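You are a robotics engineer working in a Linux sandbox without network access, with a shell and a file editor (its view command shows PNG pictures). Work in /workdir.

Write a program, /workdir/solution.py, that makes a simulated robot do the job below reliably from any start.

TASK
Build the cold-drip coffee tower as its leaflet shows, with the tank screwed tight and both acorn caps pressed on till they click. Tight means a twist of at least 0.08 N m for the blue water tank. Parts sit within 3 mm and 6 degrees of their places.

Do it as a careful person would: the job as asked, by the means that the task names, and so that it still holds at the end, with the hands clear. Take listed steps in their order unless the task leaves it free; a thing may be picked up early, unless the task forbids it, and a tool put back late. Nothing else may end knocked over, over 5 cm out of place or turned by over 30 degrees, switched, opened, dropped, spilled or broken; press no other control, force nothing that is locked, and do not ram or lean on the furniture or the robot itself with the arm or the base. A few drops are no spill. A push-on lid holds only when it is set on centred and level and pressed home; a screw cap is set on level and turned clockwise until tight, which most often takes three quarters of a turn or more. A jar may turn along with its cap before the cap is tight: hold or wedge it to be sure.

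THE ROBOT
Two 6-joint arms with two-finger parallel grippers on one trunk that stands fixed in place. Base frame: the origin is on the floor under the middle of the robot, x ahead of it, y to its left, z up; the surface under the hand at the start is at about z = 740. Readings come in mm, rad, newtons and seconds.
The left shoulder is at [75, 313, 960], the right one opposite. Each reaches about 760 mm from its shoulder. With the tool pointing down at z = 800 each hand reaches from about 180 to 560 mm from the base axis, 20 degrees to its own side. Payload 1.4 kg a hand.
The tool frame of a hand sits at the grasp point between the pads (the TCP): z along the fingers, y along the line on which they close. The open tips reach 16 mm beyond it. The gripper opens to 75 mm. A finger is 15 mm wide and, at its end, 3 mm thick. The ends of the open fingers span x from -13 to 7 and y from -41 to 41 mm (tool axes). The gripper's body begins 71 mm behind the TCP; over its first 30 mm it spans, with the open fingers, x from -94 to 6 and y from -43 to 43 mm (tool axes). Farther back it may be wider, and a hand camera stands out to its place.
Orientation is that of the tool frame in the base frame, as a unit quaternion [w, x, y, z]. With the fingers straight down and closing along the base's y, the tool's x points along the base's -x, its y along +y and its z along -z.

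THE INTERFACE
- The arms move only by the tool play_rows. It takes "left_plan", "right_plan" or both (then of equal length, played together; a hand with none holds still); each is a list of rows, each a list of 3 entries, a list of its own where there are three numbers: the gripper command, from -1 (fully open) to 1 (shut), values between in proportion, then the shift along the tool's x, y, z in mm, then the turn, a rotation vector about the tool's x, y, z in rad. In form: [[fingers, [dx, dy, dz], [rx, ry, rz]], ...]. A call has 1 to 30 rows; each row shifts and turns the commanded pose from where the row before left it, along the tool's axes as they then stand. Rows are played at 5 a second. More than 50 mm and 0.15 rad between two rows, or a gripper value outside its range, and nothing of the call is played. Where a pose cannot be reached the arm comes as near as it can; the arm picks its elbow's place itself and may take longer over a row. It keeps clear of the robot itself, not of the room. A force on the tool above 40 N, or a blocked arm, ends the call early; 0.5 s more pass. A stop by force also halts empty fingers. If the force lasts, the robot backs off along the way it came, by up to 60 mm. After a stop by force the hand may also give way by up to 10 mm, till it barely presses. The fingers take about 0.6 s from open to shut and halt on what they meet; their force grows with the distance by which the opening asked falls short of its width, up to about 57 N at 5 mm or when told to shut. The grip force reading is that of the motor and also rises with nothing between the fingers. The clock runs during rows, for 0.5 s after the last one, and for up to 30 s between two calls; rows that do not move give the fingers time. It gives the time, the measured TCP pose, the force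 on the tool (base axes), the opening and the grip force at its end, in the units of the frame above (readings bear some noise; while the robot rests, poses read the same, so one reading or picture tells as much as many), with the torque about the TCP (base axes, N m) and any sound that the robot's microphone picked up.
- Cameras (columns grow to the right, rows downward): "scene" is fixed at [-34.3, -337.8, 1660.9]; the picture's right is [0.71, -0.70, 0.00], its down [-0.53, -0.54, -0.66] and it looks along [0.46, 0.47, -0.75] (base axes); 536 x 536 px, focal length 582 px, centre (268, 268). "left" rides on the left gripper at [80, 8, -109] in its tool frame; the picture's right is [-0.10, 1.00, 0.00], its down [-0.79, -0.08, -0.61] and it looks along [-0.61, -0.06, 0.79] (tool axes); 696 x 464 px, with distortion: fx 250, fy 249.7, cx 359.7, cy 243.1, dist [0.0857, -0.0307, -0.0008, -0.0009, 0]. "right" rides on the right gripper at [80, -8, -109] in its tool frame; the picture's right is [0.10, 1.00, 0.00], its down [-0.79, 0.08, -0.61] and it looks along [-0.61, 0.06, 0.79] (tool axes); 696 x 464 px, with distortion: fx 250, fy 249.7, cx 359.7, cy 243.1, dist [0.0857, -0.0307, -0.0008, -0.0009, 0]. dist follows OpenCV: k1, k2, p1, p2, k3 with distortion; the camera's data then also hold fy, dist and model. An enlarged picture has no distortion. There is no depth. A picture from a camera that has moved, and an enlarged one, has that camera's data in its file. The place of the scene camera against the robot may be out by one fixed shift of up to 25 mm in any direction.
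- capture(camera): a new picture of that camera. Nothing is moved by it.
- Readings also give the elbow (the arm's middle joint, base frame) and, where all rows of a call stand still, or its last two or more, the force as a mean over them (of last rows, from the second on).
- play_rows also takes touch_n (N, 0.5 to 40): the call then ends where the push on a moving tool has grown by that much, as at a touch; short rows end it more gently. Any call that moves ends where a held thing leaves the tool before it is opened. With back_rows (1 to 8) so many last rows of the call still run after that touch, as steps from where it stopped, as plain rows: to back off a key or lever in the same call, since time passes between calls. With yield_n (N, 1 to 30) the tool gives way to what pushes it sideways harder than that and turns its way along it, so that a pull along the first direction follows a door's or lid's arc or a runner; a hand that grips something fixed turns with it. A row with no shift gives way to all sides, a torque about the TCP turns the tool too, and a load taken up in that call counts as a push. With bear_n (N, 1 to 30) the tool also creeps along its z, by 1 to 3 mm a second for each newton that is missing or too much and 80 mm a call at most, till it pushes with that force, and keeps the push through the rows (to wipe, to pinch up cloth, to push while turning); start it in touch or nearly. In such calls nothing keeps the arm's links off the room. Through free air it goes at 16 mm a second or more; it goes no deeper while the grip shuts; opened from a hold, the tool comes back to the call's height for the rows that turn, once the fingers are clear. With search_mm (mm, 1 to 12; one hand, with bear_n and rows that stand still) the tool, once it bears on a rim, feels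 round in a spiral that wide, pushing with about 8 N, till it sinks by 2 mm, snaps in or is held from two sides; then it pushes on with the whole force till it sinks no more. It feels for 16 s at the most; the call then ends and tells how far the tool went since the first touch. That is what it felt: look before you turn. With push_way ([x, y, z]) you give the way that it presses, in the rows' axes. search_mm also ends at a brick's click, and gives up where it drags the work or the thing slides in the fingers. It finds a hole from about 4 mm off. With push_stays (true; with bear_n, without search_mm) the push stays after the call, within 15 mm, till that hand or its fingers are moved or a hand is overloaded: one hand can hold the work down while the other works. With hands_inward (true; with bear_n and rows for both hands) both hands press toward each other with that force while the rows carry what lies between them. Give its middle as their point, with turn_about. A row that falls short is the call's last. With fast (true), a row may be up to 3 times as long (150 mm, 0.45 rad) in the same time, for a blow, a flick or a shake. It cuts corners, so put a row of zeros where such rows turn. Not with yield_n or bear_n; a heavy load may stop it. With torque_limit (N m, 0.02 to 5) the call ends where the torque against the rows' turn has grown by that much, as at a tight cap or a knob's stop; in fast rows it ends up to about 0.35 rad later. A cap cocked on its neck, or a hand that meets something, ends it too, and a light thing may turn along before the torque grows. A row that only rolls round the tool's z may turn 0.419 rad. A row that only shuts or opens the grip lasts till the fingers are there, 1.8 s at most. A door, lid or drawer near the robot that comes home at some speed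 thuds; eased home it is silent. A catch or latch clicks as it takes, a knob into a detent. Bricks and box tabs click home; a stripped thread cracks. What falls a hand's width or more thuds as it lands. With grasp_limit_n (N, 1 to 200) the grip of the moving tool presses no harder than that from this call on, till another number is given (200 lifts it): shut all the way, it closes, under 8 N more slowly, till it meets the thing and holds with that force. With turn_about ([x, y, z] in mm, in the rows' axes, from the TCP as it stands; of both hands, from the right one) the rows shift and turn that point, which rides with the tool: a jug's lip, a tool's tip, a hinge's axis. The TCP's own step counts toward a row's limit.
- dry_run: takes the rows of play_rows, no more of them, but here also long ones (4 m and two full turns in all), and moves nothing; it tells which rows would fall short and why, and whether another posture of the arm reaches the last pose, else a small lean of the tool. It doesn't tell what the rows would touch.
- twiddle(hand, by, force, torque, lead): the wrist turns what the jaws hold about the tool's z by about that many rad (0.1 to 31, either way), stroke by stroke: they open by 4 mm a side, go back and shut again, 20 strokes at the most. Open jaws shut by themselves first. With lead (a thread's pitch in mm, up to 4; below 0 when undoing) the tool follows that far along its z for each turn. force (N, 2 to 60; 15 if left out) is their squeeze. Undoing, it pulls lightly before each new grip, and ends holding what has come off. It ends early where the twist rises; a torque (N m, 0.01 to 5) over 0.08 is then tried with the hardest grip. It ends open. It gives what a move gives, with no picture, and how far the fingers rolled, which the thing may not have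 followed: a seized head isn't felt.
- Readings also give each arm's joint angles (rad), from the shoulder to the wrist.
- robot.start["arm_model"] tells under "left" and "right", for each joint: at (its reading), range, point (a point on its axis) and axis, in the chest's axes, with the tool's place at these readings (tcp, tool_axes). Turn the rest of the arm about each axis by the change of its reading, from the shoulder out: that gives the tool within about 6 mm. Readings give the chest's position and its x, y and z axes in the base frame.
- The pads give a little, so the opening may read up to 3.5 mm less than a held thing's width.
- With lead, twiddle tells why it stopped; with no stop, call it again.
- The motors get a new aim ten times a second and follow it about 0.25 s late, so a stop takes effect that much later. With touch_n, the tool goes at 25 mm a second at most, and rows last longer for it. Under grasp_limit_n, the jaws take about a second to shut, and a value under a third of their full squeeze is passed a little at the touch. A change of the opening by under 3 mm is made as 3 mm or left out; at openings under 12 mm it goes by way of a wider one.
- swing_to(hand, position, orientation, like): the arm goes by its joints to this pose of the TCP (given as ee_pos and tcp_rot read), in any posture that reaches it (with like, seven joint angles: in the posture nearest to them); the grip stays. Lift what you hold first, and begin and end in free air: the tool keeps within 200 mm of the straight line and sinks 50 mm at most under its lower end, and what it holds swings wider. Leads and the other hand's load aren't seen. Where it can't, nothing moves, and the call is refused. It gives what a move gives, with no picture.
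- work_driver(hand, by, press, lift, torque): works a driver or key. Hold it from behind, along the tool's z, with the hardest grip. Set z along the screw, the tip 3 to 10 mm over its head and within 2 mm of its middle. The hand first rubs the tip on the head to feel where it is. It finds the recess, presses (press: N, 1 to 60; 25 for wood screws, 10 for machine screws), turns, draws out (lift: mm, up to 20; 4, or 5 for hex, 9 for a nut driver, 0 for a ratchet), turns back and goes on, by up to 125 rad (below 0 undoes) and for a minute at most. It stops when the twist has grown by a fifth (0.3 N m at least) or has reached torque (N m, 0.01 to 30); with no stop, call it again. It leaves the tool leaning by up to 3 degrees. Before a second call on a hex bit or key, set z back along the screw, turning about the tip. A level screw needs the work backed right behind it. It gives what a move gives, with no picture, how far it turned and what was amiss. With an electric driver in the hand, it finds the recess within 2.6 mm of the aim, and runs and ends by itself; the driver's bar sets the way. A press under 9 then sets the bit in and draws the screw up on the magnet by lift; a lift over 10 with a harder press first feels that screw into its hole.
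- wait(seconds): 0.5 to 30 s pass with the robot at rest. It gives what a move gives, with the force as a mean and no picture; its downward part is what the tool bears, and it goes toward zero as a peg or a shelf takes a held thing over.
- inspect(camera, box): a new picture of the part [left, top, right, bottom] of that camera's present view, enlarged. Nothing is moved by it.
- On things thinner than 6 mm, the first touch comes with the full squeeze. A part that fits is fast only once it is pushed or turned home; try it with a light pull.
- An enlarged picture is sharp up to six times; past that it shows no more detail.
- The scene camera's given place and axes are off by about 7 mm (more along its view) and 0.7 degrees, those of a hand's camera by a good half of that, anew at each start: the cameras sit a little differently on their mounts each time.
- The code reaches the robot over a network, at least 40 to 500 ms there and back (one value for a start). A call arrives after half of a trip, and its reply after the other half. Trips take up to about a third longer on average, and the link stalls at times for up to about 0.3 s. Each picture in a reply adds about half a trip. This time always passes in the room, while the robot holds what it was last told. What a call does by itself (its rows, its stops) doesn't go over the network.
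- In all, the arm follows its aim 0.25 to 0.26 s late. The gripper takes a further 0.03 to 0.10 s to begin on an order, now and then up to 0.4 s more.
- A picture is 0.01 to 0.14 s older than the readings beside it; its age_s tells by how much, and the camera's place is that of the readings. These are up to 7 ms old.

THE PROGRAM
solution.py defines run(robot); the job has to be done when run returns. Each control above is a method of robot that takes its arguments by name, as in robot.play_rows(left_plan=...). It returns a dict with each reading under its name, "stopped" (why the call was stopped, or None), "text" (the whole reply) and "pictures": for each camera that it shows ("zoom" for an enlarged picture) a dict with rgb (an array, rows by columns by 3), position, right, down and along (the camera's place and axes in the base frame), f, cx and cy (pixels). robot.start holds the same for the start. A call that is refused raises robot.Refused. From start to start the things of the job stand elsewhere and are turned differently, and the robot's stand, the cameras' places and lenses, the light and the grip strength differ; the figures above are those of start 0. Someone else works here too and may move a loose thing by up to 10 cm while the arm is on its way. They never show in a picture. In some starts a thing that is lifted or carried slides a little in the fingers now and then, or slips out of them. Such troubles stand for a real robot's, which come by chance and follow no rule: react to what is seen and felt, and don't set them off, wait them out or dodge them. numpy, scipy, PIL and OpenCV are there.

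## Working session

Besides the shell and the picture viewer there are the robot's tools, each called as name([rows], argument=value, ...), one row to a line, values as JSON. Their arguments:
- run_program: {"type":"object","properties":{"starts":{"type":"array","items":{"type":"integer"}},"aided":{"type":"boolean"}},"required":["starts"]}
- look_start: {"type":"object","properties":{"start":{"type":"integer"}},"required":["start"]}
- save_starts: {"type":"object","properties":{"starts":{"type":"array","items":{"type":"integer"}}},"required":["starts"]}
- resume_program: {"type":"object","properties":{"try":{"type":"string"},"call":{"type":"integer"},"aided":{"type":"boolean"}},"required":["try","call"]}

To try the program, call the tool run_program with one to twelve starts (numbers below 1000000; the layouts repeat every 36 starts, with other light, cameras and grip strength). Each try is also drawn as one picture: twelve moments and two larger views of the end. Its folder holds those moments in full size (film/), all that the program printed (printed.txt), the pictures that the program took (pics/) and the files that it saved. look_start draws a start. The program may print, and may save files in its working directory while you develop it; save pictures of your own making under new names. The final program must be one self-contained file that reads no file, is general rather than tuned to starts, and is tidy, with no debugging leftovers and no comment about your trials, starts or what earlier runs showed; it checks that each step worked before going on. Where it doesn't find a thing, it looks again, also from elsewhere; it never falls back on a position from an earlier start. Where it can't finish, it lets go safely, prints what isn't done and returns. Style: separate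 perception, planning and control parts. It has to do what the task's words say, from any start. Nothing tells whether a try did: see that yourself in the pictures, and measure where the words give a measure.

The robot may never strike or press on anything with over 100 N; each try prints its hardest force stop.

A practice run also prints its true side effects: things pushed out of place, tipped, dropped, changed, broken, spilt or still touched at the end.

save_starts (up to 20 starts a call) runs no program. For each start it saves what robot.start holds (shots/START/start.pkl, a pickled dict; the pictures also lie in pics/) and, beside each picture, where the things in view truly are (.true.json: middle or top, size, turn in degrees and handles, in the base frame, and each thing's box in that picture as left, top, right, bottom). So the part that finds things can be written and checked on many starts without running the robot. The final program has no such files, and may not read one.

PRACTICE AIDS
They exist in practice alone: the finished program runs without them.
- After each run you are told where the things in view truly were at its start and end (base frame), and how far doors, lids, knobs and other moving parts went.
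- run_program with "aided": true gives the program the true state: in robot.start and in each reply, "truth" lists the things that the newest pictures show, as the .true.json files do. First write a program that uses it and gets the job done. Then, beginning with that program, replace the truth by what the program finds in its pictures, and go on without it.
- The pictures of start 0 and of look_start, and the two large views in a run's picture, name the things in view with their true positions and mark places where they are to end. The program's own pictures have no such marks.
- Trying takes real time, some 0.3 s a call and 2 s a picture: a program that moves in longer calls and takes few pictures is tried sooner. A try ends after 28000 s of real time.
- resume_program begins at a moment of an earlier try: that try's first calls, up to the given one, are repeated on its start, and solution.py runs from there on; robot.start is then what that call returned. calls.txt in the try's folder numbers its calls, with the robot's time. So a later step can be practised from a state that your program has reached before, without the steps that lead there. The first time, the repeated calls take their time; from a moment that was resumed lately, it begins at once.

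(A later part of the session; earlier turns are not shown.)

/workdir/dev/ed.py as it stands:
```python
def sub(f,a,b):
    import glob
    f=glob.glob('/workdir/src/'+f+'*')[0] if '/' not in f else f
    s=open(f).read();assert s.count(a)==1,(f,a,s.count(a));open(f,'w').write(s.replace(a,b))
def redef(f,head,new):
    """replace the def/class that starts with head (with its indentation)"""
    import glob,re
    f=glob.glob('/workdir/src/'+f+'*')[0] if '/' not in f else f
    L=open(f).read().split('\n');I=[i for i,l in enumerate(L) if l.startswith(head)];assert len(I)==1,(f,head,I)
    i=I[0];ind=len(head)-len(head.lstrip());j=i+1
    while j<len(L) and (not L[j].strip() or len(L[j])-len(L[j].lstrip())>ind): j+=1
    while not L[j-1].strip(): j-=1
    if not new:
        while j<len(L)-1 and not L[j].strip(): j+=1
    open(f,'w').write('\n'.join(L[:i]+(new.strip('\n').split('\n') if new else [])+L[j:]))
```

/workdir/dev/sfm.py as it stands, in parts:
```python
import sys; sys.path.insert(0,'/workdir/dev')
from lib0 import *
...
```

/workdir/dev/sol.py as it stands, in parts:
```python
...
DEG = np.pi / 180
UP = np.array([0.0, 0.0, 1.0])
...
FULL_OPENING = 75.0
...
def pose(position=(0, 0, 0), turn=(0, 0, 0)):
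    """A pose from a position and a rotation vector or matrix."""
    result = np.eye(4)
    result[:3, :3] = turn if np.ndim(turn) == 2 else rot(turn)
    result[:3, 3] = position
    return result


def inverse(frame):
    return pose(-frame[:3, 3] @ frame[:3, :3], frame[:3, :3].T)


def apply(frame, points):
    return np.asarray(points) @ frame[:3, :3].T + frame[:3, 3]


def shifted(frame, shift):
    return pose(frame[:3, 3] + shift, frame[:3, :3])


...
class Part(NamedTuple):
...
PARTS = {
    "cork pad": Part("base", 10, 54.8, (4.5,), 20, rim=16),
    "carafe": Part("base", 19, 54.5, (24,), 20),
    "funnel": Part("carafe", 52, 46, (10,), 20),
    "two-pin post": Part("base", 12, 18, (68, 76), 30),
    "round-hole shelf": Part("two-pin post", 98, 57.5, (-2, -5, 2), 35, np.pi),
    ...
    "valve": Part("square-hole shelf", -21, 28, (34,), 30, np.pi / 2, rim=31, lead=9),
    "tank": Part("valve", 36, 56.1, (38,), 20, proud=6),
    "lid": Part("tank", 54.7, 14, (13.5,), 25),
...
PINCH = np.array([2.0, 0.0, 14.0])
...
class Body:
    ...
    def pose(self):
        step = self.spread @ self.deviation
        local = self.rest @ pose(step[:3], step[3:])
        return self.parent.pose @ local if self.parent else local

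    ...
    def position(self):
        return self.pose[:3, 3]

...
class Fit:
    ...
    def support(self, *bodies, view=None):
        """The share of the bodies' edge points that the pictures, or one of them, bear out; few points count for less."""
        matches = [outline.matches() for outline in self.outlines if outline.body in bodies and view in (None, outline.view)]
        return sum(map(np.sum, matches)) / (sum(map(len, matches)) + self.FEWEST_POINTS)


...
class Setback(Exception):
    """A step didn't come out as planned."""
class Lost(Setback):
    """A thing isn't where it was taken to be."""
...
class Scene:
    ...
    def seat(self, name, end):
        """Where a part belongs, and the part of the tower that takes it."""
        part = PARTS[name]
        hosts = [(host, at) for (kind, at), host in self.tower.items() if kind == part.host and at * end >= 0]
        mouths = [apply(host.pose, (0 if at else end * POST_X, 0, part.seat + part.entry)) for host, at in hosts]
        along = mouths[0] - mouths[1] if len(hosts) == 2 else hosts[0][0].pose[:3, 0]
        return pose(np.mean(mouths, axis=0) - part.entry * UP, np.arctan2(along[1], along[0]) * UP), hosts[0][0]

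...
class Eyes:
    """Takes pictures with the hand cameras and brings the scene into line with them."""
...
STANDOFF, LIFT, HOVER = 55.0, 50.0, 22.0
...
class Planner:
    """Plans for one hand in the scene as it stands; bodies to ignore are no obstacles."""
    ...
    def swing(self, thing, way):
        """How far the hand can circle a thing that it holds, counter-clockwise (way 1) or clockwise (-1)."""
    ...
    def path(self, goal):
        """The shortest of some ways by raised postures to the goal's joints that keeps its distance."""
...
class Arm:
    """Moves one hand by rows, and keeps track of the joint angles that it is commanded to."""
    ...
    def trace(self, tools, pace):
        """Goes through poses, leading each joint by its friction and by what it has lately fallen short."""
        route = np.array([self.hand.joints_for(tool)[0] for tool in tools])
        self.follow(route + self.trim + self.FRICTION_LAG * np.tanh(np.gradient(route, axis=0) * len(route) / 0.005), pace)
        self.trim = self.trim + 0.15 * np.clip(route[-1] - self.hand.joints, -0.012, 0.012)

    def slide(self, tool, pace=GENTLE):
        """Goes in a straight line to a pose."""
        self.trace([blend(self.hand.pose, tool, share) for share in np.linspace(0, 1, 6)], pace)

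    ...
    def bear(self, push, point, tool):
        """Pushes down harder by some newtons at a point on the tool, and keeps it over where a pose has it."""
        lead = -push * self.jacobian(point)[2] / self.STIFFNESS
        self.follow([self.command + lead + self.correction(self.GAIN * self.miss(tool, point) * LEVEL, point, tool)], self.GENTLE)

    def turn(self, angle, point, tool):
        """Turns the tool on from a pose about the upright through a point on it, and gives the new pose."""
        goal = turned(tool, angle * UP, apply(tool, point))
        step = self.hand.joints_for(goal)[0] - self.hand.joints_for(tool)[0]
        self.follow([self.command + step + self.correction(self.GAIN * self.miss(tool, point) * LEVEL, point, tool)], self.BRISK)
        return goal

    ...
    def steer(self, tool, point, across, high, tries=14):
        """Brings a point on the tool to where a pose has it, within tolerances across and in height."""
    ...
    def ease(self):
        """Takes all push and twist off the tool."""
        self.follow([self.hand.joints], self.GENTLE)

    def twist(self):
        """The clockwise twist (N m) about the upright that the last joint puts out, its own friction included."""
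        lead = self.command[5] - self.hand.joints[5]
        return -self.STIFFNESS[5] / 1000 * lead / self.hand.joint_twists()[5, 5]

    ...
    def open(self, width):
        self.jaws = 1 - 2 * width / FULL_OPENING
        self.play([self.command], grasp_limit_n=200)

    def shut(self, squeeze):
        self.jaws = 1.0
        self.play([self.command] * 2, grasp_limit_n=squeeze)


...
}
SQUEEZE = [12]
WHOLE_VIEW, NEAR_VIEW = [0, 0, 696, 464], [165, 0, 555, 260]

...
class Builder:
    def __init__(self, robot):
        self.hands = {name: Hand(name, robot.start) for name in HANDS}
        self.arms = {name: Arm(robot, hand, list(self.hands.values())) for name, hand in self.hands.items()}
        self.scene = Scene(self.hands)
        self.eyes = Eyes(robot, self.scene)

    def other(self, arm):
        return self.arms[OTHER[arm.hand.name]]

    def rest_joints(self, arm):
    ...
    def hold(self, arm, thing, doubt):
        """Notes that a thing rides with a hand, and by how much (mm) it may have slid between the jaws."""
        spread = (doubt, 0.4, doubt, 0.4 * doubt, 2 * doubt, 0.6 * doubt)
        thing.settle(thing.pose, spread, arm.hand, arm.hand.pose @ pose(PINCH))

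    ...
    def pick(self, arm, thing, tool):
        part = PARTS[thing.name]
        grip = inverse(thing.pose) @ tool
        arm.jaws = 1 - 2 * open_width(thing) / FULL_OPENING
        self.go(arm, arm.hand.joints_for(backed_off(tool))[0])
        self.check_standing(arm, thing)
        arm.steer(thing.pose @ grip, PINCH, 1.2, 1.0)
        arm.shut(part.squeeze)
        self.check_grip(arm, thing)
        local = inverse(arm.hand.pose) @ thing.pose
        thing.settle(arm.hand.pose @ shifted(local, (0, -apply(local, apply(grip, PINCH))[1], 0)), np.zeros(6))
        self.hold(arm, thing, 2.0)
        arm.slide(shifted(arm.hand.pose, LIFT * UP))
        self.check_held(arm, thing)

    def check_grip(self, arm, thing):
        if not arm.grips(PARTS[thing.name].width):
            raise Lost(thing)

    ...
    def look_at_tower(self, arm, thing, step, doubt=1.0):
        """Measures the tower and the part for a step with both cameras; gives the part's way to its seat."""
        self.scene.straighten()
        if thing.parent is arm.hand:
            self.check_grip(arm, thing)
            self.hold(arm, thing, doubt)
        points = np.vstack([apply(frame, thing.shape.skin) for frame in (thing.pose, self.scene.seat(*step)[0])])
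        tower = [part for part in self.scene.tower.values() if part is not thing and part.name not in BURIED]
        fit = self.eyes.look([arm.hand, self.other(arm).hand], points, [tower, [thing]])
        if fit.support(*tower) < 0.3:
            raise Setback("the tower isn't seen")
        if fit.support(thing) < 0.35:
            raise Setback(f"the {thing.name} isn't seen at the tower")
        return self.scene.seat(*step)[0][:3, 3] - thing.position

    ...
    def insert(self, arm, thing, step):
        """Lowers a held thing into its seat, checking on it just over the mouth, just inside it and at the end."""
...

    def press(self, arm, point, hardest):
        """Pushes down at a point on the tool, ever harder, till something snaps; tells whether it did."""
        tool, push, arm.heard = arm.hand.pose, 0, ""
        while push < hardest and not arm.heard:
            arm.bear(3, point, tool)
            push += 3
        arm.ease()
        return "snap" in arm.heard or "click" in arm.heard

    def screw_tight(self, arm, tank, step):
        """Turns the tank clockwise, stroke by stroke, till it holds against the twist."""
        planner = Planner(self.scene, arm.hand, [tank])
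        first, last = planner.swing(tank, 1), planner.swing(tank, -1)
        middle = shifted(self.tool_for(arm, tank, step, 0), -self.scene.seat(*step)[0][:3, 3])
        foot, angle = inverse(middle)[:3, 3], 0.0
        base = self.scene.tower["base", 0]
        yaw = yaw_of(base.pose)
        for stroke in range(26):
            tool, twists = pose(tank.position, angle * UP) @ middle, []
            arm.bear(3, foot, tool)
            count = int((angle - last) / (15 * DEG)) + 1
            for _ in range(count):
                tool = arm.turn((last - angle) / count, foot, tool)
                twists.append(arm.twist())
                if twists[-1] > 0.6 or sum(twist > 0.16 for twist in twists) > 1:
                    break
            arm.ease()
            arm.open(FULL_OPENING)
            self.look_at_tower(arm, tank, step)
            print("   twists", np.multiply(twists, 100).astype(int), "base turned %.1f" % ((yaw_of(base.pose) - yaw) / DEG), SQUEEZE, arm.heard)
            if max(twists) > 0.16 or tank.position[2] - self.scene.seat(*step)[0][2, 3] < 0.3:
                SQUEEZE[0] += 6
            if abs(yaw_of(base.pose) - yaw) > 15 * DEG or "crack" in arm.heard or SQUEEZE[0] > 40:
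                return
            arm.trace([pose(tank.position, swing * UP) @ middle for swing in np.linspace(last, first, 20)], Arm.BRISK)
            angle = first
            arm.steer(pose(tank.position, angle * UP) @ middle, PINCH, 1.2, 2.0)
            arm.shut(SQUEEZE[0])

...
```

```bash
cd /workdir && cat src/40* src/41*; ls runs | tail -20; ls runs/023_start17 | head; df -h . | tail -1
```

```text
# ======================================================================================
# Perception: bodies with uncertain poses, fitted to the edges in the hand cameras' pictures
# ======================================================================================

class Body:
    """Something that rests on a parent, off its resting pose by deviation (in units of its spread)."""

    def __init__(self, name="", shape=None):
        self.name, self.shape = name, shape
        self.parent, self.rest, self.spread, self.deviation = None, np.eye(4), np.zeros((6, 6)), np.zeros(6)

    def settle(self, frame, spread, parent=None, axes=None):
        """Rests it at a pose; the spread (3 in mm, 3 in degrees) holds in its own axes, or in those given."""
        self.parent, self.deviation = parent, np.zeros(6)
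        self.rest = inverse(parent.pose) @ frame if parent else frame
        self.spread = np.diag(np.multiply(spread, [1, 1, 1, DEG, DEG, DEG]))
        if axes is not None:
            self.spread = adjoint(inverse(frame) @ axes) @ self.spread

    @property
    def pose(self):
        step = self.spread @ self.deviation
        local = self.rest @ pose(step[:3], step[3:])
        return self.parent.pose @ local if self.parent else local

    @property
    def position(self):
        return self.pose[:3, 3]

    def twists(self):
        """The twist about the base origin that each unit of deviation gives."""
        return adjoint(self.pose) @ self.spread

    def lineage(self):
        return [self] + (self.parent.lineage() if self.parent else [])


class Hand(Body):
    """Where a tool truly is: on its stand, by the joint readings plus their offsets, sag under weight and play."""
    PLAY = np.array([0.12, 0.08, 0.08, 0.13, 0.13, 0.13]) * DEG
    WEIGHT_CENTRE = (-35.0, 0.0, -100.0)

    def __init__(self, name, start):
        super().__init__(name)
        self.spread = np.diag(self.PLAY)
        self.stand, self.offsets, self.sag, self.lens = np.eye(4), np.zeros(6), np.zeros(6), 1.0
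        self.read(start)
        picture = start["pictures"][name]
        axes = Rotation.from_matrix(np.c_[picture["right"], picture["down"], picture["along"]]).as_matrix()
        self.mount = inverse(forward(name, self.joints)) @ pose(picture["position"], axes)

    def read(self, reply):
        turn = Rotation.from_quat(np.roll(reply[f"{self.name}_tcp_rot"], -1)).as_matrix()
        self.joints = solve_joints(self.name, pose(reply[f"{self.name}_ee_pos"], turn))[0]
        self.opening, self.squeeze = reply[f"{self.name}_width"], reply[f"{self.name}_grip_force"]

    def levers(self, joints):
        """The lever (m) of the gripper's weight about each joint."""
        tool, points, axes = chain(self.name, joints)
        return np.cross(apply(tool, self.WEIGHT_CENTRE) - points, axes)[:, 2] / 1000

    def error(self, joints):
        """True joint angles less read ones."""
        return self.offsets + self.sag * self.levers(joints) + self.spread @ self.deviation

    @property
    def true_joints(self):
        return self.joints + self.error(self.joints)

    @property
    def pose(self):
        return self.stand @ forward(self.name, self.true_joints)

    def joint_twists(self):
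        _, points, axes = chain(self.name, self.true_joints)
        return adjoint(self.stand) @ np.vstack([np.cross(points, axes).T, axes.T])

    def twists(self):
        return self.joint_twists() @ self.spread

    def pieces(self, opening):
        """The gripper's solids in tool axes."""
        fingers = [(piece, pose((0, side * opening / 2, 0))) for side in FINGERS for piece in FINGERS[side]]
        return fingers + [(piece, np.eye(4)) for piece in PALM] + [(CAMERA_CASE, self.mount)]

    def solids(self):
        """The solids of the gripper and of the arm's links."""
        tool, points, axes = chain(self.name, self.true_joints)
        ways = unit(np.diff(points[1:5], axis=0))
        links = [pose(point, np.c_[way, axes[1], np.cross(way, axes[1])]) for point, way in zip(points[1:], ways)]
        pieces = [(shape, tool @ frame) for shape, frame in self.pieces(self.opening)]
        return [(shape, self.stand @ frame) for shape, frame in [*pieces, *zip(LINKS, links)]]

    def joints_for(self, tool):
        """The readings at which the tool truly has a pose, and the room that they leave to the arm's limits."""
        joints, room = solve_joints(self.name, inverse(self.stand) @ tool)
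        joints = joints - self.error(joints - self.error(joints))
        return joints, min(room, *(joints - JOINT_LOW), *(JOINT_HIGH - joints))

    def at(self, joints, opening=None):
        """A copy of this hand in another posture."""
        other = copy.copy(self)
        other.joints, other.opening = joints, self.opening if opening is None else opening
        return other


class View:
    """An undistorted picture from the camera on a hand."""

    def __init__(self, picture, hand):
        self.image, self.hand, self.nominal_focal = np.ascontiguousarray(picture["rgb"]), hand, picture["f"]
        self.centre = np.array([picture["cx"], picture["cy"]]) - 0.5
        self.size = np.array(self.image.shape[1::-1])

    @property
    def focal(self):
        return self.nominal_focal * self.hand.lens

    @property
    def camera(self):
        return self.hand.pose @ self.hand.mount

    def rays(self, pixels):
        return np.c_[(pixels - self.centre) / self.focal, np.ones(len(pixels))]

    def free_of_gripper(self):
        """A mask of the pixels that the hand's own gripper doesn't cover."""
        mask = np.ones(self.image.shape[:2], np.uint8)
        for shape, frame in self.hand.pieces(self.hand.opening):
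            local = apply(inverse(self.hand.mount) @ frame, shape.skin)
            local = local[local[:, 2] > 10]
            if len(local):
                outline = cv2.convexHull((local[:, :2] / local[:, 2:] * self.focal + self.centre).astype(np.int32))
                cv2.fillConvexPoly(mask, outline, 0)
        return cv2.erode(mask, np.ones((9, 9), np.uint8))


def edge_field(image, floor):
    """For each pixel the doubled angle of its gradient, as a vector that nears length 1 above the floor."""
    smooth = cv2.GaussianBlur(image.astype(np.float32), (0, 0), 0.7)
    dx, dy = (cv2.Sobel(smooth, -1, x, 1 - x, scale=1 / 8) for x in (1, 0))
    xx, yy, xy = (cv2.transform(product, np.ones((1, 3))) for product in (dx * dx, dy * dy, dx * dy))
    power = xx + yy
    power += cv2.GaussianBlur(power, (0, 0), 2.5) + np.float32(floor ** 2)
    return cv2.merge([(xx - yy) / power, 2 * xy / power])


def doubled(normals):
    return np.c_[normals[:, 0] ** 2 - normals[:, 1] ** 2, 2 * normals[:, 0] * normals[:, 1]].astype(np.float32)


class Outline:
    """Points on those edges of a body that a view should show."""
    MOST_POINTS = 200
    FAINTEST = 1.5

    def __init__(self, view, body, solids):
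        self.view, self.body = view, body
        frame, camera = body.pose, view.camera
        eye = apply(inverse(frame), camera[:3, 3])
        rows = body.shape.edges(eye, max(1.2, 3 * norm(eye) / view.focal))
        local = apply(inverse(camera) @ frame, rows[:, :3])
        pixels = local[:, :2] / np.maximum(local[:, 2:], 1e-3) * view.focal + view.centre
        rows = rows[np.all((pixels > 5) & (pixels < view.size - 6), axis=1)]
        rows = rows[~hidden(apply(frame, rows[:, :3]), camera[:3, 3], solids)]
        self.rows = rows[np.linspace(0, len(rows) - 1, min(len(rows), self.MOST_POINTS)).astype(int)]
        self.tolerance = np.hypot(0.6, 0.2 * view.focal / np.median(norm(local)))

    def project(self, free=()):
        """Pixels and normals of the points, and how the pixels move with the deviations of the free bodies."""
        frame, camera = self.body.pose, inverse(self.view.camera)
        points = apply(frame, self.rows[:, :3])
        local = apply(camera, points)
        slopes = local[:, :2] / local[:, 2:]
        by_shift = (camera[:2, :3] - slopes[..., None] * camera[2, :3]) * self.view.focal / local[:, 2:, None]
        tangents = unit(np.einsum("nij,nj->ni", by_shift, self.rows[:, 3:] @ frame[:3, :3].T))
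        twists = np.zeros((6, len(free), 6))
        for index, body in enumerate(free):
            sign = (body in self.body.lineage()) - (body is self.view.hand)
            if sign:
                twists[:, index] = sign * body.twists()
        moves = np.concatenate([by_shift, np.cross(points[:, None], by_shift)], axis=2) @ twists.reshape(6, -1)
        return slopes * self.view.focal + self.view.centre, tangents[:, ::-1] * [-1, 1], moves

    def offsets(self, pixels, normals, reach):
        """How far (px) along each normal the likeliest edge lies in the picture; infinite where none does."""
        along = np.arange(-int(reach) - 4, int(reach) + 5)
        spots = (pixels[:, None, None] + along[:, None] * normals[:, None, None]
                 + np.arange(-2, 3)[:, None, None] * (normals[:, ::-1] * [1, -1])[:, None, None])
        strips = cv2.remap(self.view.image, spots.reshape(len(pixels), -1, 2).astype(np.float32), None, cv2.INTER_LINEAR,
                           borderMode=cv2.BORDER_REPLICATE).reshape(len(pixels), 5, -1, 3).astype(np.float32)
        strips = (strips[:, :, :-2] + 2 * strips[:, :, 1:-1] + strips[:, :, 2:]) / 4
        profile = strips.mean(axis=1)
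        slope = norm(profile[:, 2:] - profile[:, :-2]) / 2
        askew = norm(strips[:, 4] + strips[:, 3] - strips[:, 1] - strips[:, 0])[:, 2:-2] / 6
        before, peak, after, along = slope[:, :-2], slope[:, 1:-1], slope[:, 2:], along[3:-3]
        is_edge = (peak > before) & (peak >= after) & (peak > self.FAINTEST) & (peak > 1.7 * askew)
        merit = is_edge * peak ** 0.7 * np.exp(-1.5 * (along / reach) ** 2)
        exact = along + (before - after) / 2 / np.minimum(before - 2 * peak + after, -1e-6)
        return np.take_along_axis(np.where(is_edge, exact, np.inf), merit.argmax(axis=1)[:, None], axis=1)[:, 0]

    def matches(self):
        """For each point, whether the picture has an edge there."""
        return np.abs(self.offsets(*self.project()[:2], 3 * self.tolerance)) < 1.2 * self.tolerance


class Fit:
    """Moves the free bodies, within their spreads, till the outlines lie on the pictures' edges."""
    FEWEST_POINTS = 8
    SURE = 0.55

    def __init__(self, free):
        self.free, self.outlines = free, []
        self.information = np.eye(6 * len(free))

    def nudge(self, step):
        for body, part in zip(self.free, step.reshape(-1, 6)):
            body.deviation = body.deviation + part

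    def state(self):
        return self.outlines, [(body.spread, body.deviation) for body in self.free]

    def restore(self, state):
        self.outlines = state[0]
        for body, (spread, deviation) in zip(self.free, state[1]):
            body.spread, body.deviation = spread, deviation

    def add(self, views, bodies, solids, search=False):
        outlines = [Outline(view, body, solids) for view in views for body in bodies]
        outlines = [outline for outline in outlines if len(outline.rows) >= self.FEWEST_POINTS]
        self.outlines = self.outlines + outlines
        if outlines and search:
            self.search(outlines)
            self.refine((4, 3, 2))

    def search(self, outlines):
        """Tries a grid over the three ways in which some outlines are least sure, and takes the best."""
        views = list(dict.fromkeys(outline.view for outline in outlines))
        field = np.hstack([edge_field(view.image, 2 * Outline.FAINTEST) for view in views])
        pixels, normals, moves = map(np.concatenate, zip(*(outline.project(self.free) for outline in outlines)))
        pixels[:, 0] += np.concatenate([[views.index(outline.view) * outline.view.size[0]] * len(outline.rows)
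                                        for outline in outlines])
        few = slice(None, None, 1 + len(pixels) // 220)
        pixels, normals, moves = pixels[few], doubled(normals[few]), moves[few]
        root = np.linalg.cholesky(np.linalg.inv(self.information))
        _, sizes, ways = np.linalg.svd((moves @ root).reshape(2 * len(pixels), -1), full_matrices=False)
        sizes, ways = sizes[:3] / np.sqrt(len(pixels)) + 1e-6, ways[:3] @ root.T
        pitch = next(pitch for pitch in 2.5 * 1.2 ** np.arange(60) if np.prod(2 * (3 * sizes // pitch) + 1) < 5000)
        centres, spans = np.zeros((1, 3)), 3 * sizes
        while pitch > 1.2:
            steps = [np.arange(-(span // pitch), span // pitch + 1) * pitch for span in spans]
            tries = (centres[:, None] + np.stack(np.meshgrid(*steps), axis=-1).reshape(-1, 3) / sizes).reshape(-1, 3)
            spots = pixels + (tries @ (moves @ ways.T).reshape(-1, 3).T).reshape(len(tries), -1, 2)
            found = cv2.remap(cv2.GaussianBlur(field, (0, 0), 0.45 * pitch), spots.astype(np.float32), None, cv2.INTER_LINEAR)
            merit = found.reshape(len(tries), -1) @ normals.ravel() * np.exp(-norm(tries) ** 2 / 40)
            centres, spans, pitch = tries[np.argsort(-merit)[:60]], np.minimum(spans, pitch / 2), pitch / 2
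        self.nudge(centres[0] @ ways)

    def search_wider(self, body, views, screens):
        """Seeks a poorly fitted body, with all that rests on it, over a wider range; keeps a clearly better fit."""
        group = list(dict.fromkeys(outline.body for outline in self.outlines if body in outline.body.lineage()))
        support = self.support(*group)
        if support < self.SURE and self.count(*group) >= 4 * self.FEWEST_POINTS:
            before = self.state()
            self.outlines = [outline for outline in self.outlines if outline.body not in group]
            body.spread = 4 * body.spread
            for member in [body, *group]:
                member.deviation = np.zeros(6)
            self.refine((2,))
            self.add(views, group, screens(), search=True)
            self.redraw(views, group, screens())
            if self.support(*group) < max(support + 0.1, 0.8 * self.SURE):
                self.restore(before)

    def seek(self, views, groups, screens):
        """Fits groups of bodies, each sought as one; the first group places the cameras, one after the other."""
        bodies = sum(groups, [])
        self.information = np.eye(len(self.information))
        for view in views:
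            self.add([view], groups[0], screens(), search=True)
        for group in groups[1:]:
            self.add(views, group, screens(), search=True)
        self.redraw(views, bodies, screens())
        for body in bodies:
            self.search_wider(body, views, screens)

    def redraw(self, views, bodies, solids):
        """Works out anew which edges the bodies show where they now are, and fits again."""
        self.outlines = [outline for outline in self.outlines if outline.body not in bodies]
        self.add(views, bodies, solids)
        self.refine((4, 3, 2, 2))

    def refine(self, reaches):
        for reach in reaches:
            self.information = np.eye(len(self.information))
            pull = -np.concatenate([body.deviation for body in self.free])
            for outline in self.outlines:
                pixels, normals, moves = outline.project(self.free)
                misses = outline.offsets(pixels, normals, reach * outline.tolerance) / outline.tolerance
                found = np.isfinite(misses)
                rows, misses = np.einsum("ni,nij->nj", normals, moves)[found] / outline.tolerance, misses[found]
                weights = min(1.0, 40 / len(pixels)) / (1 + (2.5 * misses / reach) ** 2)
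                self.information += rows.T @ (rows * weights[:, None])
                pull += rows.T @ (misses * weights)
            self.nudge(np.linalg.solve(self.information, pull))

    def count(self, *bodies):
        return sum(len(outline.rows) for outline in self.outlines if outline.body in bodies)

    def support(self, *bodies, view=None):
        """The share of the bodies' edge points that the pictures, or one of them, bear out; few points count for less."""
        matches = [outline.matches() for outline in self.outlines if outline.body in bodies and view in (None, outline.view)]
        return sum(map(np.sum, matches)) / (sum(map(len, matches)) + self.FEWEST_POINTS)
047_start17
048_start0
048_start11
048_start13
048_start14
048_start17
048_start4
048_start47
048_start53
048_start6
048_start7
049_start0
049_start11
049_start13
049_start14
049_start17
049_start7
050_start14
050_start17
050_start7
L
calls.txt
film.png
log.pkl
out.txt
printed.txt
solution.py
/dev/vda        252G  2.9G   79G   4% /
```

```bash
cd /workdir && for s in 0 3 4 6 11 18; do echo "== $s"; grep -B1 "twists" runs/023_start$s/out.txt | grep -v "^--" | sed -e 's/.*off seat/off/' -e 's/hand.*//' | paste - - | cut -c1-150 | head -24; done
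```

```text
== 0
off [ 0.1 -0.2  5.7] tilt 0.1 	   twists [ 3  5  0 -3] base turned -0.2 [12] 
off [ 0.  -0.1  5.3] tilt 0.1 	   twists [ 1 -3 -1  2  0  0 -3] base turned -0.7 [12] 
off [ 0.  -0.1  4.9] tilt 0.1 	   twists [ 8 -3  2  3  2  0 -5] base turned -0.8 [12] 
off [ 0.  -0.2  4.4] tilt 0.2 	   twists [ 0  0  5  5 -1  0 -4] base turned -0.9 [12] 
off [ 0.  -0.2  4.1] tilt 0.1 	   twists [ 2  4  1 -3  0  4 -1] base turned -0.9 [12] 
off [ 0.  -0.2  3.6] tilt 0.1 	   twists [ 3  2  2 -2 -1 -3  6] base turned -0.9 [12] 
off [ 0.  -0.2  3.2] tilt 0.1 	   twists [0 4 2 6 3 5 3] base turned -0.9 [12] 
off [ 0.1 -0.2  2.8] tilt 0.1 	   twists [ 9  0  4  0  3  0 -3] base turned -0.9 [12] 
off [ 0.  -0.2  2.4] tilt 0.1 	   twists [10  7  5  5  2  5  7] base turned -1.0 [12] 
off [ 0.  -0.2  1.9] tilt 0.1 	   twists [ 0  3  5  7 -1  5 -1] base turned -0.8 [12] 
off [ 0.  -0.2  1.5] tilt 0.2 	   twists [11  1  6  9  6  2  4] base turned -0.9 [12] 
off [ 0.1 -0.   1.5] tilt 0.2 	   twists [ 5 16 22] base turned -0.9 [12] 
off [0.2 0.2 1.4] tilt 0.3 	   twists [23 45] base turned -1.1 [18] 
off [0.1 0.1 1.4] tilt 0.2 	   twists [23 51] base turned -0.0 [24] 
off [0.2 0.2 1.4] tilt 0.3 	   twists [21 58] base turned 0.0 [30] 
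off [0.2 0.2 1.4] tilt 0.3 	   twists [17 25] base turned -0.7 [36] pop
== 3
off [0.1 0.  5.9] tilt 0.2 	   twists [-3  5 -5 -9] base turned 0.1 [12] 
off [ 0.  -0.1  5.6] tilt 0.2 	   twists [-7  0 -1  0 -8 -7 -7] base turned 0.0 [12] 
off [ 0.  -0.1  5.3] tilt 0.0 	   twists [ 4 -2 -6 -5 -1 -5  0] base turned -0.0 [12] 
off [ 0.  -0.   4.8] tilt 0.2 	   twists [ 6  1  2  5  0 -4  0] base turned -0.0 [12] 
off [-0.   0.   4.4] tilt 0.2 	   twists [-1 -4 -4 -6 -2  0 -7] base turned 0.0 [12] 
off [0. 0. 4.] tilt 0.2 	   twists [-1 -9  0  0  0  1 -4] base turned -0.1 [12] 
off [0.  0.1 3.5] tilt 0.3 	   twists [ 5 -2  0  3  3 -1 -4] base turned -0.1 [12] 
off [0.1 0.  3.1] tilt 0.2 	   twists [10  6  3  6  8  7  4] base turned -0.1 [12] 
off [ 0.1 -0.1  2.8] tilt 0.1 	   twists [ 4  3  7  4 -1  5  6] base turned -0.2 [12] 
off [ 0.1 -0.1  2.4] tilt 0.1 	   twists [14  2  0 -2 -5 -7 -1] base turned -0.2 [12] 
off [ 0.  -0.1  2. ] tilt 0.1 	   twists [-7 -7 -6 -3 -2 -3 -2] base turned -0.2 [12] 
off [0.1 0.  1.6] tilt 0.2 	   twists [ 5  2 -4 -1  3 15 17] base turned 0.0 [12] 
off [0.2 0.1 1.5] tilt 0.1 	   twists [16 20] base turned -0.2 [18] 
off [0.2 0.  1.6] tilt 0.1 	   twists [15 28 70] base turned -0.1 [24] popthud
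off [0.3 0.  1.7] tilt 0.1 	   twists [10 26 64] base turned -0.2 [30] popthud
off [0.2 0.  1.7] tilt 0.2 	   twists [13 20 64] base turned -0.4 [36] popthud
== 4
off [ 0.1 -0.2  5.8] tilt 0.1 	   twists [ 4 11  9  4] base turned 0.0 [12] 
off [ 0.  -0.1  5.5] tilt 0.2 	   twists [10 14 14  8  9 14 10] base turned -0.1 [12] 
off [ 0.1 -0.2  5.1] tilt 0.1 	   twists [11 13  6  5  7 10 10] base turned -0.1 [12] 
off [-0.  -0.1  4.8] tilt 0.2 	   twists [13  9 10  6  7 13  3] base turned -0.2 [12] 
off [ 0.1 -0.2  4.4] tilt 0.1 	   twists [16  5 10 10 10  6  6] base turned -0.2 [12] 
off [-0.   0.   4.3] tilt 0.6 	   twists [12 14  5  5  4  9  0] base turned -0.2 [18] 
off [0.  0.1 3.9] tilt 0.7 	   twists [12 17 13  7  7  5  7] base turned -0.2 [18] 
off [ 0.1 -0.2  3.1] tilt 0.2 	   twists [10  9  3  5  5  0  3] base turned -0.3 [24] 
off [ 0.1 -0.3  2.7] tilt 0.2 	   twists [10 10 13  7 12  8  8] base turned -0.2 [24] 
off [ 0.1 -0.1  2.5] tilt 0.2 	   twists [ 7 12  3  7  6  1  3] base turned -0.3 [24] 
off [-0.  -0.3  2. ] tilt 0.7 	   twists [1 8 9 5 3 8 5] base turned -1.4 [24] pop, thud
off [ 0.1 -0.1  1.8] tilt 0.5 	   twists [14 12  7  4  9 11 19] base turned -4.2 [24] pop, thudthud
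== 6
off [ 0.1 -0.1  5.9] tilt 0.2 	   twists [12  3  5] base turned -0.3 [12] 
off [-0.  -0.   5.9] tilt 0.6 	   twists [12 13  5  4  5  2] base turned -0.3 [12] 
off [0.  0.  5.6] tilt 0.6 	   twists [ 5  3  5  3 -1 -1] base turned -0.5 [12] 
off [-0.  -0.   5.2] tilt 0.6 	   twists [12  3  4  6  4  2] base turned -0.6 [12] 
off [-0.   0.1  4.9] tilt 0.6 	   twists [1 2 1 4 0 5] base turned -0.8 [12] 
off [ 0.1 -0.   4.5] tilt 0.6 	   twists [7 3 7 0 4 1] base turned -0.9 [12] 
off [-0.   0.   4.1] tilt 0.6 	   twists [ 4 11  5  1  9  1] base turned -0.9 [12] 
off [ 0.2 -0.1  3.3] tilt 0.1 	   twists [15  3  1  4  3 -3] base turned -1.2 [12] 
off [ 0.1 -0.2  2.9] tilt 0.1 	   twists [ 4 12  3  1  0  1] base turned -1.1 [12] 
off [ 0.2 -0.2  2.6] tilt 0.1 	   twists [ 2  5  0 -4  0  0] base turned -1.0 [12] 
off [ 0.  -0.   2.6] tilt 0.5 	   twists [16 10  7  3  3 11] base turned -0.9 [12] 
off [ 0.1 -0.   2.1] tilt 0.2 	   twists [7 2 6 4 4 4] base turned -0.9 [18] 
off [0. 0. 2.] tilt 0.5 	   twists [ 7  5  0  4  1 12] base turned -0.9 [18] 
off [0.  0.1 1.6] tilt 0.3 	   twists [18 22] base turned -0.7 [18] 
off [0.1 0.2 1.6] tilt 0.4 	   twists [19 26] base turned -1.0 [24] pop
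off [0.2 0.1 1.6] tilt 0.3 	   twists [20 46] base turned -0.6 [30] popthud
off [0.1 0.1 1.7] tilt 0.3 	   twists [19 19] base turned -0.6 [36] popthud
== 11
off [ 0.1 -0.   6. ] tilt 0.1 	   twists [-5 -6  1] base turned -0.2 [12] 
off [ 0.1 -0.   5.8] tilt 0.1 	   twists [ 3  4  0  5  0 -1] base turned -0.3 [12] 
off [ 0.1 -0.   5.4] tilt 0.2 	   twists [ 3  2  0  0 -2 -6] base turned 0.3 [12] 
off [ 0.1 -0.1  5.2] tilt 0.1 	   twists [ 3 -3 -5  0  0  0] base turned -0.1 [12] 
off [ 0.  -0.   4.8] tilt 0.1 	   twists [ 3  3  0  3 -2 -7] base turned 0.1 [12] 
off [ 0.1 -0.1  4.5] tilt 0.2 	   twists [ 0  4 -4 -2 -1 -4] base turned -0.3 [12] 
off [ 0.2 -0.1  4.3] tilt 0.1 	   twists [-1 -1  2  0  0 -2] base turned -0.3 [12] 
off [ 0.1 -0.   4. ] tilt 0.2 	   twists [7 6 2 4 5 6] base turned -0.1 [12] 
off [ 0.1 -0.1  3.6] tilt 0.1 	   twists [5 1 0 2 3 0] base turned -0.1 [12] 
off [ 0.2 -0.1  3.2] tilt 0.1 	   twists [9 1 3 1 0 2] base turned -0.3 [12] 
off [ 0.1 -0.1  2.9] tilt 0.1 	   twists [ 5  2 -1  5  3  7] base turned -0.1 [12] 
off [ 0.1 -0.1  2.7] tilt 0.2 	   twists [8 2 9 4 6 7] base turned -0.4 [12] 
off [ 0.1 -0.1  2.3] tilt 0.1 	   twists [4 4 0 4 7 3] base turned -0.5 [12] 
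off [ 0.1 -0.1  2. ] tilt 0.1 	   twists [7 5 3 8 1 2] base turned -0.4 [12] 
off [ 0.1 -0.1  1.7] tilt 0.1 	   twists [ 5  5 11  3  2 10] base turned -0.5 [12] 
off [-0.   0.1  1.6] tilt 0.2 	   twists [13 18 30] base turned -0.0 [12] 
off [-0.   0.2  1.5] tilt 0.3 	   twists [20 49] base turned 0.2 [18] 
off [-0.   0.1  1.6] tilt 0.4 	   twists [21 37] base turned -0.0 [24] 
off [0.1 0.1 1.5] tilt 0.4 	   twists [19 52] base turned -0.1 [30] 
off [-0.   0.1  1.6] tilt 0.4 	   twists [17 39] base turned 0.4 [36] 
== 18
off [ 0.1 -0.1  5.9] tilt 0.2 	   twists [5 6 5 4] base turned 0.3 [12] 
off [ 0.1 -0.1  5.6] tilt 0.1 	   twists [7 2 2 0 7 5 2] base turned 0.3 [12] 
off [0.  0.  5.3] tilt 0.2 	   twists [ 7  8  3  5  8 10 11] base turned 0.3 [12] 
off [ 0.  -0.   4.9] tilt 0.2 	   twists [4 6 3 3 2 2 2] base turned 0.0 [12] 
off [ 0.1 -0.1  4.5] tilt 0.2 	   twists [ 7  5  1  4 10  9 10] base turned -0.1 [12] 
off [ 0.1 -0.1  4.1] tilt 0.2 	   twists [10 10 11  9  5 13 13] base turned -0.1 [12] 
off [ 0.1 -0.1  3.7] tilt 0.2 	   twists [6 6 4 3 4 2 9] base turned -0.1 [12] 
off [ 0.1 -0.1  3.3] tilt 0.2 	   twists [5 3 1 6 3 4 5] base turned -0.0 [12] 
off [ 0. -0.  3.] tilt 0.2 	   twists [ 8  6  4  9  7 10  3] base turned -0.1 [12] 
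off [ 0.  -0.   2.7] tilt 0.2 	   twists [8 3 0 2 3 2 5] base turned -0.0 [12] 
off [ 0.1 -0.3  2.2] tilt 0.1 	   twists [ 1  0  1 -5 -1 -1  3] base turned -0.2 [12] 
off [0.  0.  1.8] tilt 0.1 	   twists [ 0  0 -5  3 -4  2  3] base turned -0.0 [12] 
off [0.1 0.1 1.5] tilt 0.2 	   twists [ 5  6 11 18 17] base turned -0.5 [12] 
off [ 0.4 -0.   1.6] tilt 0.2 	   twists [14 24 39] base turned -0.5 [18] pop, thud
off [0.4 0.1 1.5] tilt 0.1 	   twists [17 19] base turned -0.4 [24] pop, thud
off [ 0.4 -0.   1.6] tilt 0.1 	   twists [15 23 50] base turned -0.3 [30] pop, thud
off [0.1 0.1 1.6] tilt 0.1 	   twists [18 27] base turned -0.1 [36] pop, thud
```

```bash
cd /workdir && grep -H "trying again\|FAIL" runs/*/out.txt | sed -e 's/runs\///' -e 's/\/out.txt//' | cut -c1-130 | awk -F: '{print}' | head -90
```

```text
010_start8:FAIL Setback('the right arm stopped: out of reach') [('run', 1572), ('build', 1482), ('bring_over', 1437), ('watch', 14
011_start1:FAIL Setback('no place to watch from') [('run', 1601), ('build', 1507), ('bring_over', 1450), ('watch', 1426)]
011_start11:FAIL Setback("the cork pad can't be put in as it is held") [('run', 1601), ('build', 1507), ('bring_over', 1448)]
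011_start8:FAIL Setback("the cork pad can't be put in as it is held") [('run', 1601), ('build', 1507), ('bring_over', 1448)]
011_start9:FAIL Setback("the cork pad can't be put in as it is held") [('run', 1601), ('build', 1507), ('bring_over', 1448)]
012_start2:FAIL Setback("the acorn cap doesn't go in") [('run', 1753), ('build', 1660), ('insert', 1555)]
012_start5:FAIL Setback("the collar isn't where it was") [('run', 1753), ('build', 1658), ('fetch', 1652), ('pick', 1463), ('check
012_start8:FAIL Setback("the valve doesn't go in") [('run', 1753), ('build', 1660), ('insert', 1555)]
012_start9:FAIL Setback("the cup doesn't go in") [('run', 1753), ('build', 1660), ('insert', 1555)]
015_start10:FAIL Setback("the square-hole shelf can't be put down as it is held") [('run', 1956), ('accomplish', 1853), ('build', 
015_start4:FAIL Setback('the left arm stopped: out of reach') [('run', 1954), ('survey', 1557), ('follow', 1412), ('play', 1402)]
016_start0:FAIL Setback("the tank doesn't go in") [('run', 1961), ('accomplish', 1858), ('build', 1834), ('insert', 1716)]
016_start11:FAIL Setback('the left arm stopped: stopped in row 8 (left hand): the held thing left the tool; the commanded pose is 
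016_start13:FAIL Setback("the two-pin post isn't seen at the tower") [('run', 1961), ('accomplish', 1858), ('build', 1841), ('let_
016_start14:FAIL Setback("the two-pin post isn't seen at the tower") [('run', 1961), ('accomplish', 1858), ('build', 1841), ('let_
016_start17:FAIL Setback("the tank doesn't go in") [('run', 1961), ('accomplish', 1858), ('build', 1834), ('insert', 1716)]
016_start18:FAIL Setback('not found: filter') [('run', 1961), ('accomplish', 1861), ('recover', 1853), ('seek', 1590)]
016_start4:FAIL Setback("the tank doesn't go in") [('run', 1961), ('accomplish', 1858), ('build', 1834), ('insert', 1716)]
016_start6:FAIL Setback("the two-pin post isn't seen at the tower") [('run', 1961), ('accomplish', 1858), ('build', 1841), ('let_g
016_start7:FAIL Setback("the collar isn't seen in the hand") [('run', 1961), ('accomplish', 1858), ('build', 1831), ('fetch', 1825
023_start13:the tower isn't seen; trying again
023_start13:FAIL IndexError('list index out of range') [('run', 2030), ('accomplish', 1927), ('build', 1887), ('fetch', 1883)]
023_start14:the left arm stopped: stopped in row 8 (left hand): the held thing left the tool; the commanded pose is now the measur
023_start14:the left arm stopped: stopped in row 1 (left hand): the force on the tool passed its limit at 40 N (the readings are f
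023_start14:FAIL IndexError('list index out of range') [('run', 2030), ('accomplish', 1927), ('build', 1887), ('fetch', 1883)]
023_start17:the tower isn't seen; trying again
023_start17:FAIL IndexError('list index out of range') [('run', 2030), ('accomplish', 1927), ('build', 1887), ('fetch', 1883)]
023_start4:the tower isn't seen; trying again
023_start4:FAIL IndexError('list index out of range') [('run', 2030), ('accomplish', 1927), ('build', 1887), ('fetch', 1883)]
023_start7:the left arm stopped: stopped in row 3 (left hand): the held thing left the tool; the commanded pose is now the measure
023_start7:the tank isn't seen at the tower; trying again
023_start7:FAIL IndexError('list index out of range') [('run', 2030), ('accomplish', 1927), ('build', 1887), ('fetch', 1883)]
042_start17:FAIL Boom() [('run', 2077), ('grip', 2059), ('do', 2055)]
043_start11:FAIL KeyError('left') [('run', 2077), ('look_at_tower', 1687), ('look', 1168), ('close_up', 1157)]
044_start11:FAIL Setback("the tank isn't seen at the tower") [('run', 2077), ('look_at_tower', 1691)]
046_start17:FAIL Setback("the tank isn't seen in the hand") [('run', 2070), ('set_down', 1734), ('check_held', 1677)]
047_start17:FAIL Boom() [('run', 2077), ('grip', 2059), ('do', 2055)]
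048_start0:FAIL Boom() [('run', 2065), ('on_valve', 2056), ('harsh', 2049), ('move', 2043), ('do', 2038)]
048_start11:the left arm stopped: stopped in row 8 (left hand): the held thing left the tool; the commanded pose is now the measur
048_start11:FAIL Boom() [('run', 2065), ('on_valve', 2056), ('harsh', 2049), ('grip', 2042), ('do', 2038)]
048_start13:FAIL Setback("the valve isn't seen at the tower") [('run', 2065), ('on_valve', 2055), ('look_at_tower', 1691)]
048_start14:the left arm stopped: stopped in row 6 (left hand): the held thing left the tool; the commanded pose is now the measur
048_start14:not found: square-hole shelf; trying again
048_start14:not found: square-hole shelf; trying again
048_start14:not found: square-hole shelf; trying again
048_start14:FAIL Setback("the square-hole shelf can't be put in") [('run', 2064), ('do', 2061), ('accomplish', 1914)]
048_start17:the square-hole shelf isn't where it should be; trying again
048_start17:FAIL Boom() [('run', 2065), ('on_valve', 2056), ('harsh', 2049), ('move', 2043), ('do', 2038)]
048_start4:FAIL Boom() [('run', 2064), ('on_valve', 2056), ('harsh', 2049), ('grip', 2042), ('do', 2038)]
048_start47:FAIL Boom() [('run', 2064), ('on_valve', 2056), ('harsh', 2049), ('grip', 2042), ('do', 2038)]
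048_start53:the square-hole shelf isn't where it should be; trying again
048_start53:FAIL Boom() [('run', 2065), ('on_valve', 2056), ('harsh', 2049), ('grip', 2042), ('do', 2038)]
048_start6:FAIL Boom() [('run', 2064), ('on_valve', 2056), ('harsh', 2049), ('move', 2043), ('do', 2038)]
048_start7:FAIL Boom() [('run', 2064), ('on_valve', 2056), ('harsh', 2049), ('grip', 2042), ('do', 2038)]
```

```bash
cd /workdir && for r in 016_start11 016_start18 023_start14 048_start11 048_start14 023_start11 023_start18; do echo "== $r"; grep -n -m1 -B3 -A1 "left the tool" runs/$r/out.txt | cut -c1-220; done; grep -l "left the tool" runs/*/out.txt runs/*/printed.txt 2>/dev/null | head -30
```

```text
== 016_start11
191-  look 89 c638 t916 cpu0.1 square- sup 0.84 moved [-0.5 -0.4  0.2  0.   0.  -0.2] hand 1.2
192-   steer 5 True [0.7 0.  0.7] rot [0.1 0.2 0.1]
193-   shut left 48.0 tilt 13 head -9 hand moved [ 0.3 -0.4  1.5  0.   0.2  0.1]
194:   TEXT 645 stopped in row 8 (left hand): the held thing left the tool; the commanded pose is now the measured one ['stopped in row 8 (left hand): the held thing left the tool; the commanded pose is now the measured 
195-FAIL Setback('the left arm stopped: stopped in row 8 (left hand): the held thing left the tool; the commanded pose is now the measured one') [('run', 1961), ('accomplish', 1858), ('build', 1831), ('fetch', 1825), ('p
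== 016_start18
== 023_start14
18-  look 8 c95 t131 cpu0.1 carafe sup 0.83 moved [-0.2  0.6  0.1  0.   0.   0. ] hand 0.3
19-   steer 4 True [ 0.5  0.7 -0.7] rot [ 0.  -0.2 -0.1]
20-   shut left 53.6 tilt 15 head 36 hand moved [-0.   0.   0.5  0.  -0.1 -0.3]
21:   TEXT 101 stopped in row 8 (left hand): the held thing left the tool; the commanded pose is now the measured one ['stopped in row 8 (left hand): the held thing left the tool; the commanded pose is now the measured o
22-the left arm stopped: stopped in row 8 (left hand): the held thing left the tool; the commanded pose is now the measured one; trying again
== 048_start11
61-  look 30 c251 t363 cpu0.1 socket  sup 0.78 moved [ 1.1 -2.1 -0.1  0.   0.   0. ] hand 0.9
62-   steer 2 True [ 0.3 -1.  -0.1] rot [-0.1  0.  -0.3]
63-   shut left 16.9 tilt 50 head -33 hand moved [-1.6  0.3 -0.7 -0.5 -0.2 -0. ]
64:   TEXT 255 stopped in row 8 (left hand): the held thing left the tool; the commanded pose is now the measured one ['stopped in row 8 (left hand): the held thing left the tool; the commanded pose is now the measured o
65-the left arm stopped: stopped in row 8 (left hand): the held thing left the tool; the commanded pose is now the measured one; trying again
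== 048_start14
102-   steer 5 True [ 0.1  0.6 -0.9] rot [ 0.2 -0.3  0.1]
103-   shut left 47.9 tilt 33 head 45 hand moved [ 0.5 -0.1  0.1  0.1  0.2  0.1]
104-  look 51 c337 t420 cpu0.1 square- sup 0.82 moved [-0.2 -0.8 -0.4 -0.1  0.3 -0.2] hand 0.0
105:   TEXT 338 stopped in row 6 (left hand): the held thing left the tool; the commanded pose is now the measured one ['stopped in row 6 (left hand): the held thing left the tool; the commanded pose is now the measured 
106-the left arm stopped: stopped in row 6 (left hand): the held thing left the tool; the commanded pose is now the measured one; trying again
== 023_start11
== 023_start18
runs/016_start11/out.txt
runs/023_start14/out.txt
runs/023_start7/out.txt
runs/048_start11/out.txt
runs/048_start14/out.txt
runs/048_start4/out.txt
```

```bash
cd /workdir && cp -r src src_w8 && cat > /tmp/e1.py <<'EOF'
import sys; sys.path.insert(0,'/workdir/dev')
from ed import *
sub('70','SQUEEZE = [12]\n','')
sub('30','"tank": Part("valve", 36, 56.1, (38,), 20, proud=6),','"tank": Part("valve", 37.5, 56.1, (38,), 15, proud=4.5),')
sub('70','''        self.eyes = Eyes(robot, self.scene)
''','''        self.eyes = Eyes(robot, self.scene)
        self.done = set()
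        self.taken_at = {}  # for each thing, the tool's pose when it was picked up
        self.left_by = {}  # for each step, the arm that put its part in, and the tool's pose about the part's foot
''')
sub('70','''        self.hold(arm, thing, 2.0)
        arm.slide(shifted(arm.hand.pose, LIFT * UP))
''','''        self.hold(arm, thing, 2.0)
        self.taken_at[thing] = arm.hand.pose
        arm.slide(shifted(arm.hand.pose, LIFT * UP))
''')
sub('70','''            raise Setback("the tower isn't seen")
        if fit.support(thing) < 0.35:
            raise Setback(f"the {thing.name} isn't seen at the tower")
''','''            raise Lost(self.scene.tower["base", 0])
        if fit.support(thing) < 0.35:
            raise Lost(thing)
''')
redef('70','    def press','''
    def press_home(self, arm, cap):
        """Pushes a held cap down, ever harder, till it clicks; tells whether it did."""
        tool, foot = arm.hand.pose, apply(inverse(arm.hand.pose), cap.position)
        for _ in range(HARDEST_PUSH // PUSH_STEP):
            if not arm.has_clicked():
                arm.bear(PUSH_STEP, foot, tool)
        arm.ease()
        return arm.has_clicked()

    def stroke(self, arm, tool, foot, span, near_seat, idle_twists):
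        """Turns the held tank clockwise about its foot, noting the twists of its free run; tells whether it got firm."""
        idle = np.median(idle_twists[-20:] or [0.1])
        count = int(span / ((5 if near_seat else 15) * DEG)) + 1
        twists, firm = [idle], False
        arm.bear(PUSH_STEP * (1 + near_seat), foot, tool)
        while len(twists) <= count and not firm:
            tool = arm.turn(-span / count, foot, tool)
            twists.append(arm.twist())
            firm = min(twists[-2:]) > idle + FIRM_TWIST or twists[-1] > idle + 2 * FIRM_TWIST
        arm.ease()
        idle_twists += [] if firm else twists[1:]
        return firm
''')
redef('70','    def screw_tight','''
    def screw_tight(self, arm, tank, step):
        """Turns the tank on, stroke by stroke, till it is seen down on its seat and holds against the twist."""
        planner = Planner(self.scene, arm.hand, [tank])
        first, last = planner.swing(tank, 1), planner.swing(tank, -1)
        grip = self.left_by[step][1]
        angle, height, idle_twists = 0.0, tank.position[2] - self.scene.seat(*step)[0][2, 3], []
        for _ in range(MOST_STROKES):
            tool = pose(tank.position, angle * UP) @ grip
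            firm = self.stroke(arm, tool, inverse(grip)[:3, 3], angle - last, height < 1.0, idle_twists)
            arm.open(FULL_OPENING)
            height = -self.look_at_tower(arm, tank, step)[2]
            if firm and height < 0.6:
                return
            arm.trace([pose(tank.position, swing * UP) @ grip for swing in np.linspace(last, first, 20)], Arm.BRISK)
            angle = first
            arm.steer(pose(tank.position, angle * UP) @ grip, PINCH, 1.2, 2.0)
            arm.shut(PARTS[tank.name].squeeze)
            self.check_grip(arm, tank)
        raise Setback("the tank doesn't get tight")
''')
EOF
grep -n "acorn c" runs/023_start0/out.txt | cut -c1-30,150-260 | head -20; grep -h "press " runs/023_start0/out.txt | cut -c1-200
```

```text
203:STEP ('acorn cap', 1)
204:  look 95 c584 t771 cpu0.0
207:  look 96 c594 t782 cpu0.0
208:  look 97 c598 t792 cpu0.4tilt 1.5 hand 0.8 1.2
210:  look 98 c603 t796 cpu0.8ilt 0.2 hand 0.8 1.2
212:  look 99 c611 t804 cpu0.8ilt 0.9 hand 1.3 1.3
216:  look 100 c621 t817 cpu0.ilt 0.3 hand 1.1 1.1
218:STEP ('acorn cap', -1)
219:  look 101 c624 t828 cpu0.
222:  look 102 c629 t835 cpu0.
223:  look 103 c633 t844 cpu0.] tilt 1.0 hand 1.3 1.5
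225:  look 104 c641 t851 cpu1.6] tilt 0.3 hand 1.1 1.4
227:  look 105 c649 t858 cpu0..8] tilt 0.4 hand 1.1 1.3
229:  look 106 c652 t861 cpu0..1] tilt 0.8 hand 1.1 1.3
231:  look 107 c657 t866 cpu0..2] tilt 0.1 hand 0.5 1.1
234:  look 108 c687 t907 cpu0..1] tilt 0.3 hand 0.8 1.0
   press True 12 N snap 1.4,-0.1,-1.5 0.3,0.6,-2.4 0.2,0.1,-3.2
   press False 33 N  -5.9,1.7,-10.6 -5.5,2.1,-11.7 -5.3,1.2,-12.5 -3.6,0.3,-13.5 -3.9,1.0,-14.7 -4.8,1.0,-16.3 -3.8,0.9,-18.1 -4.0,1.7,-20.4 -4.2,1.1,-25.8 -4.9,0.5,-27.0
```

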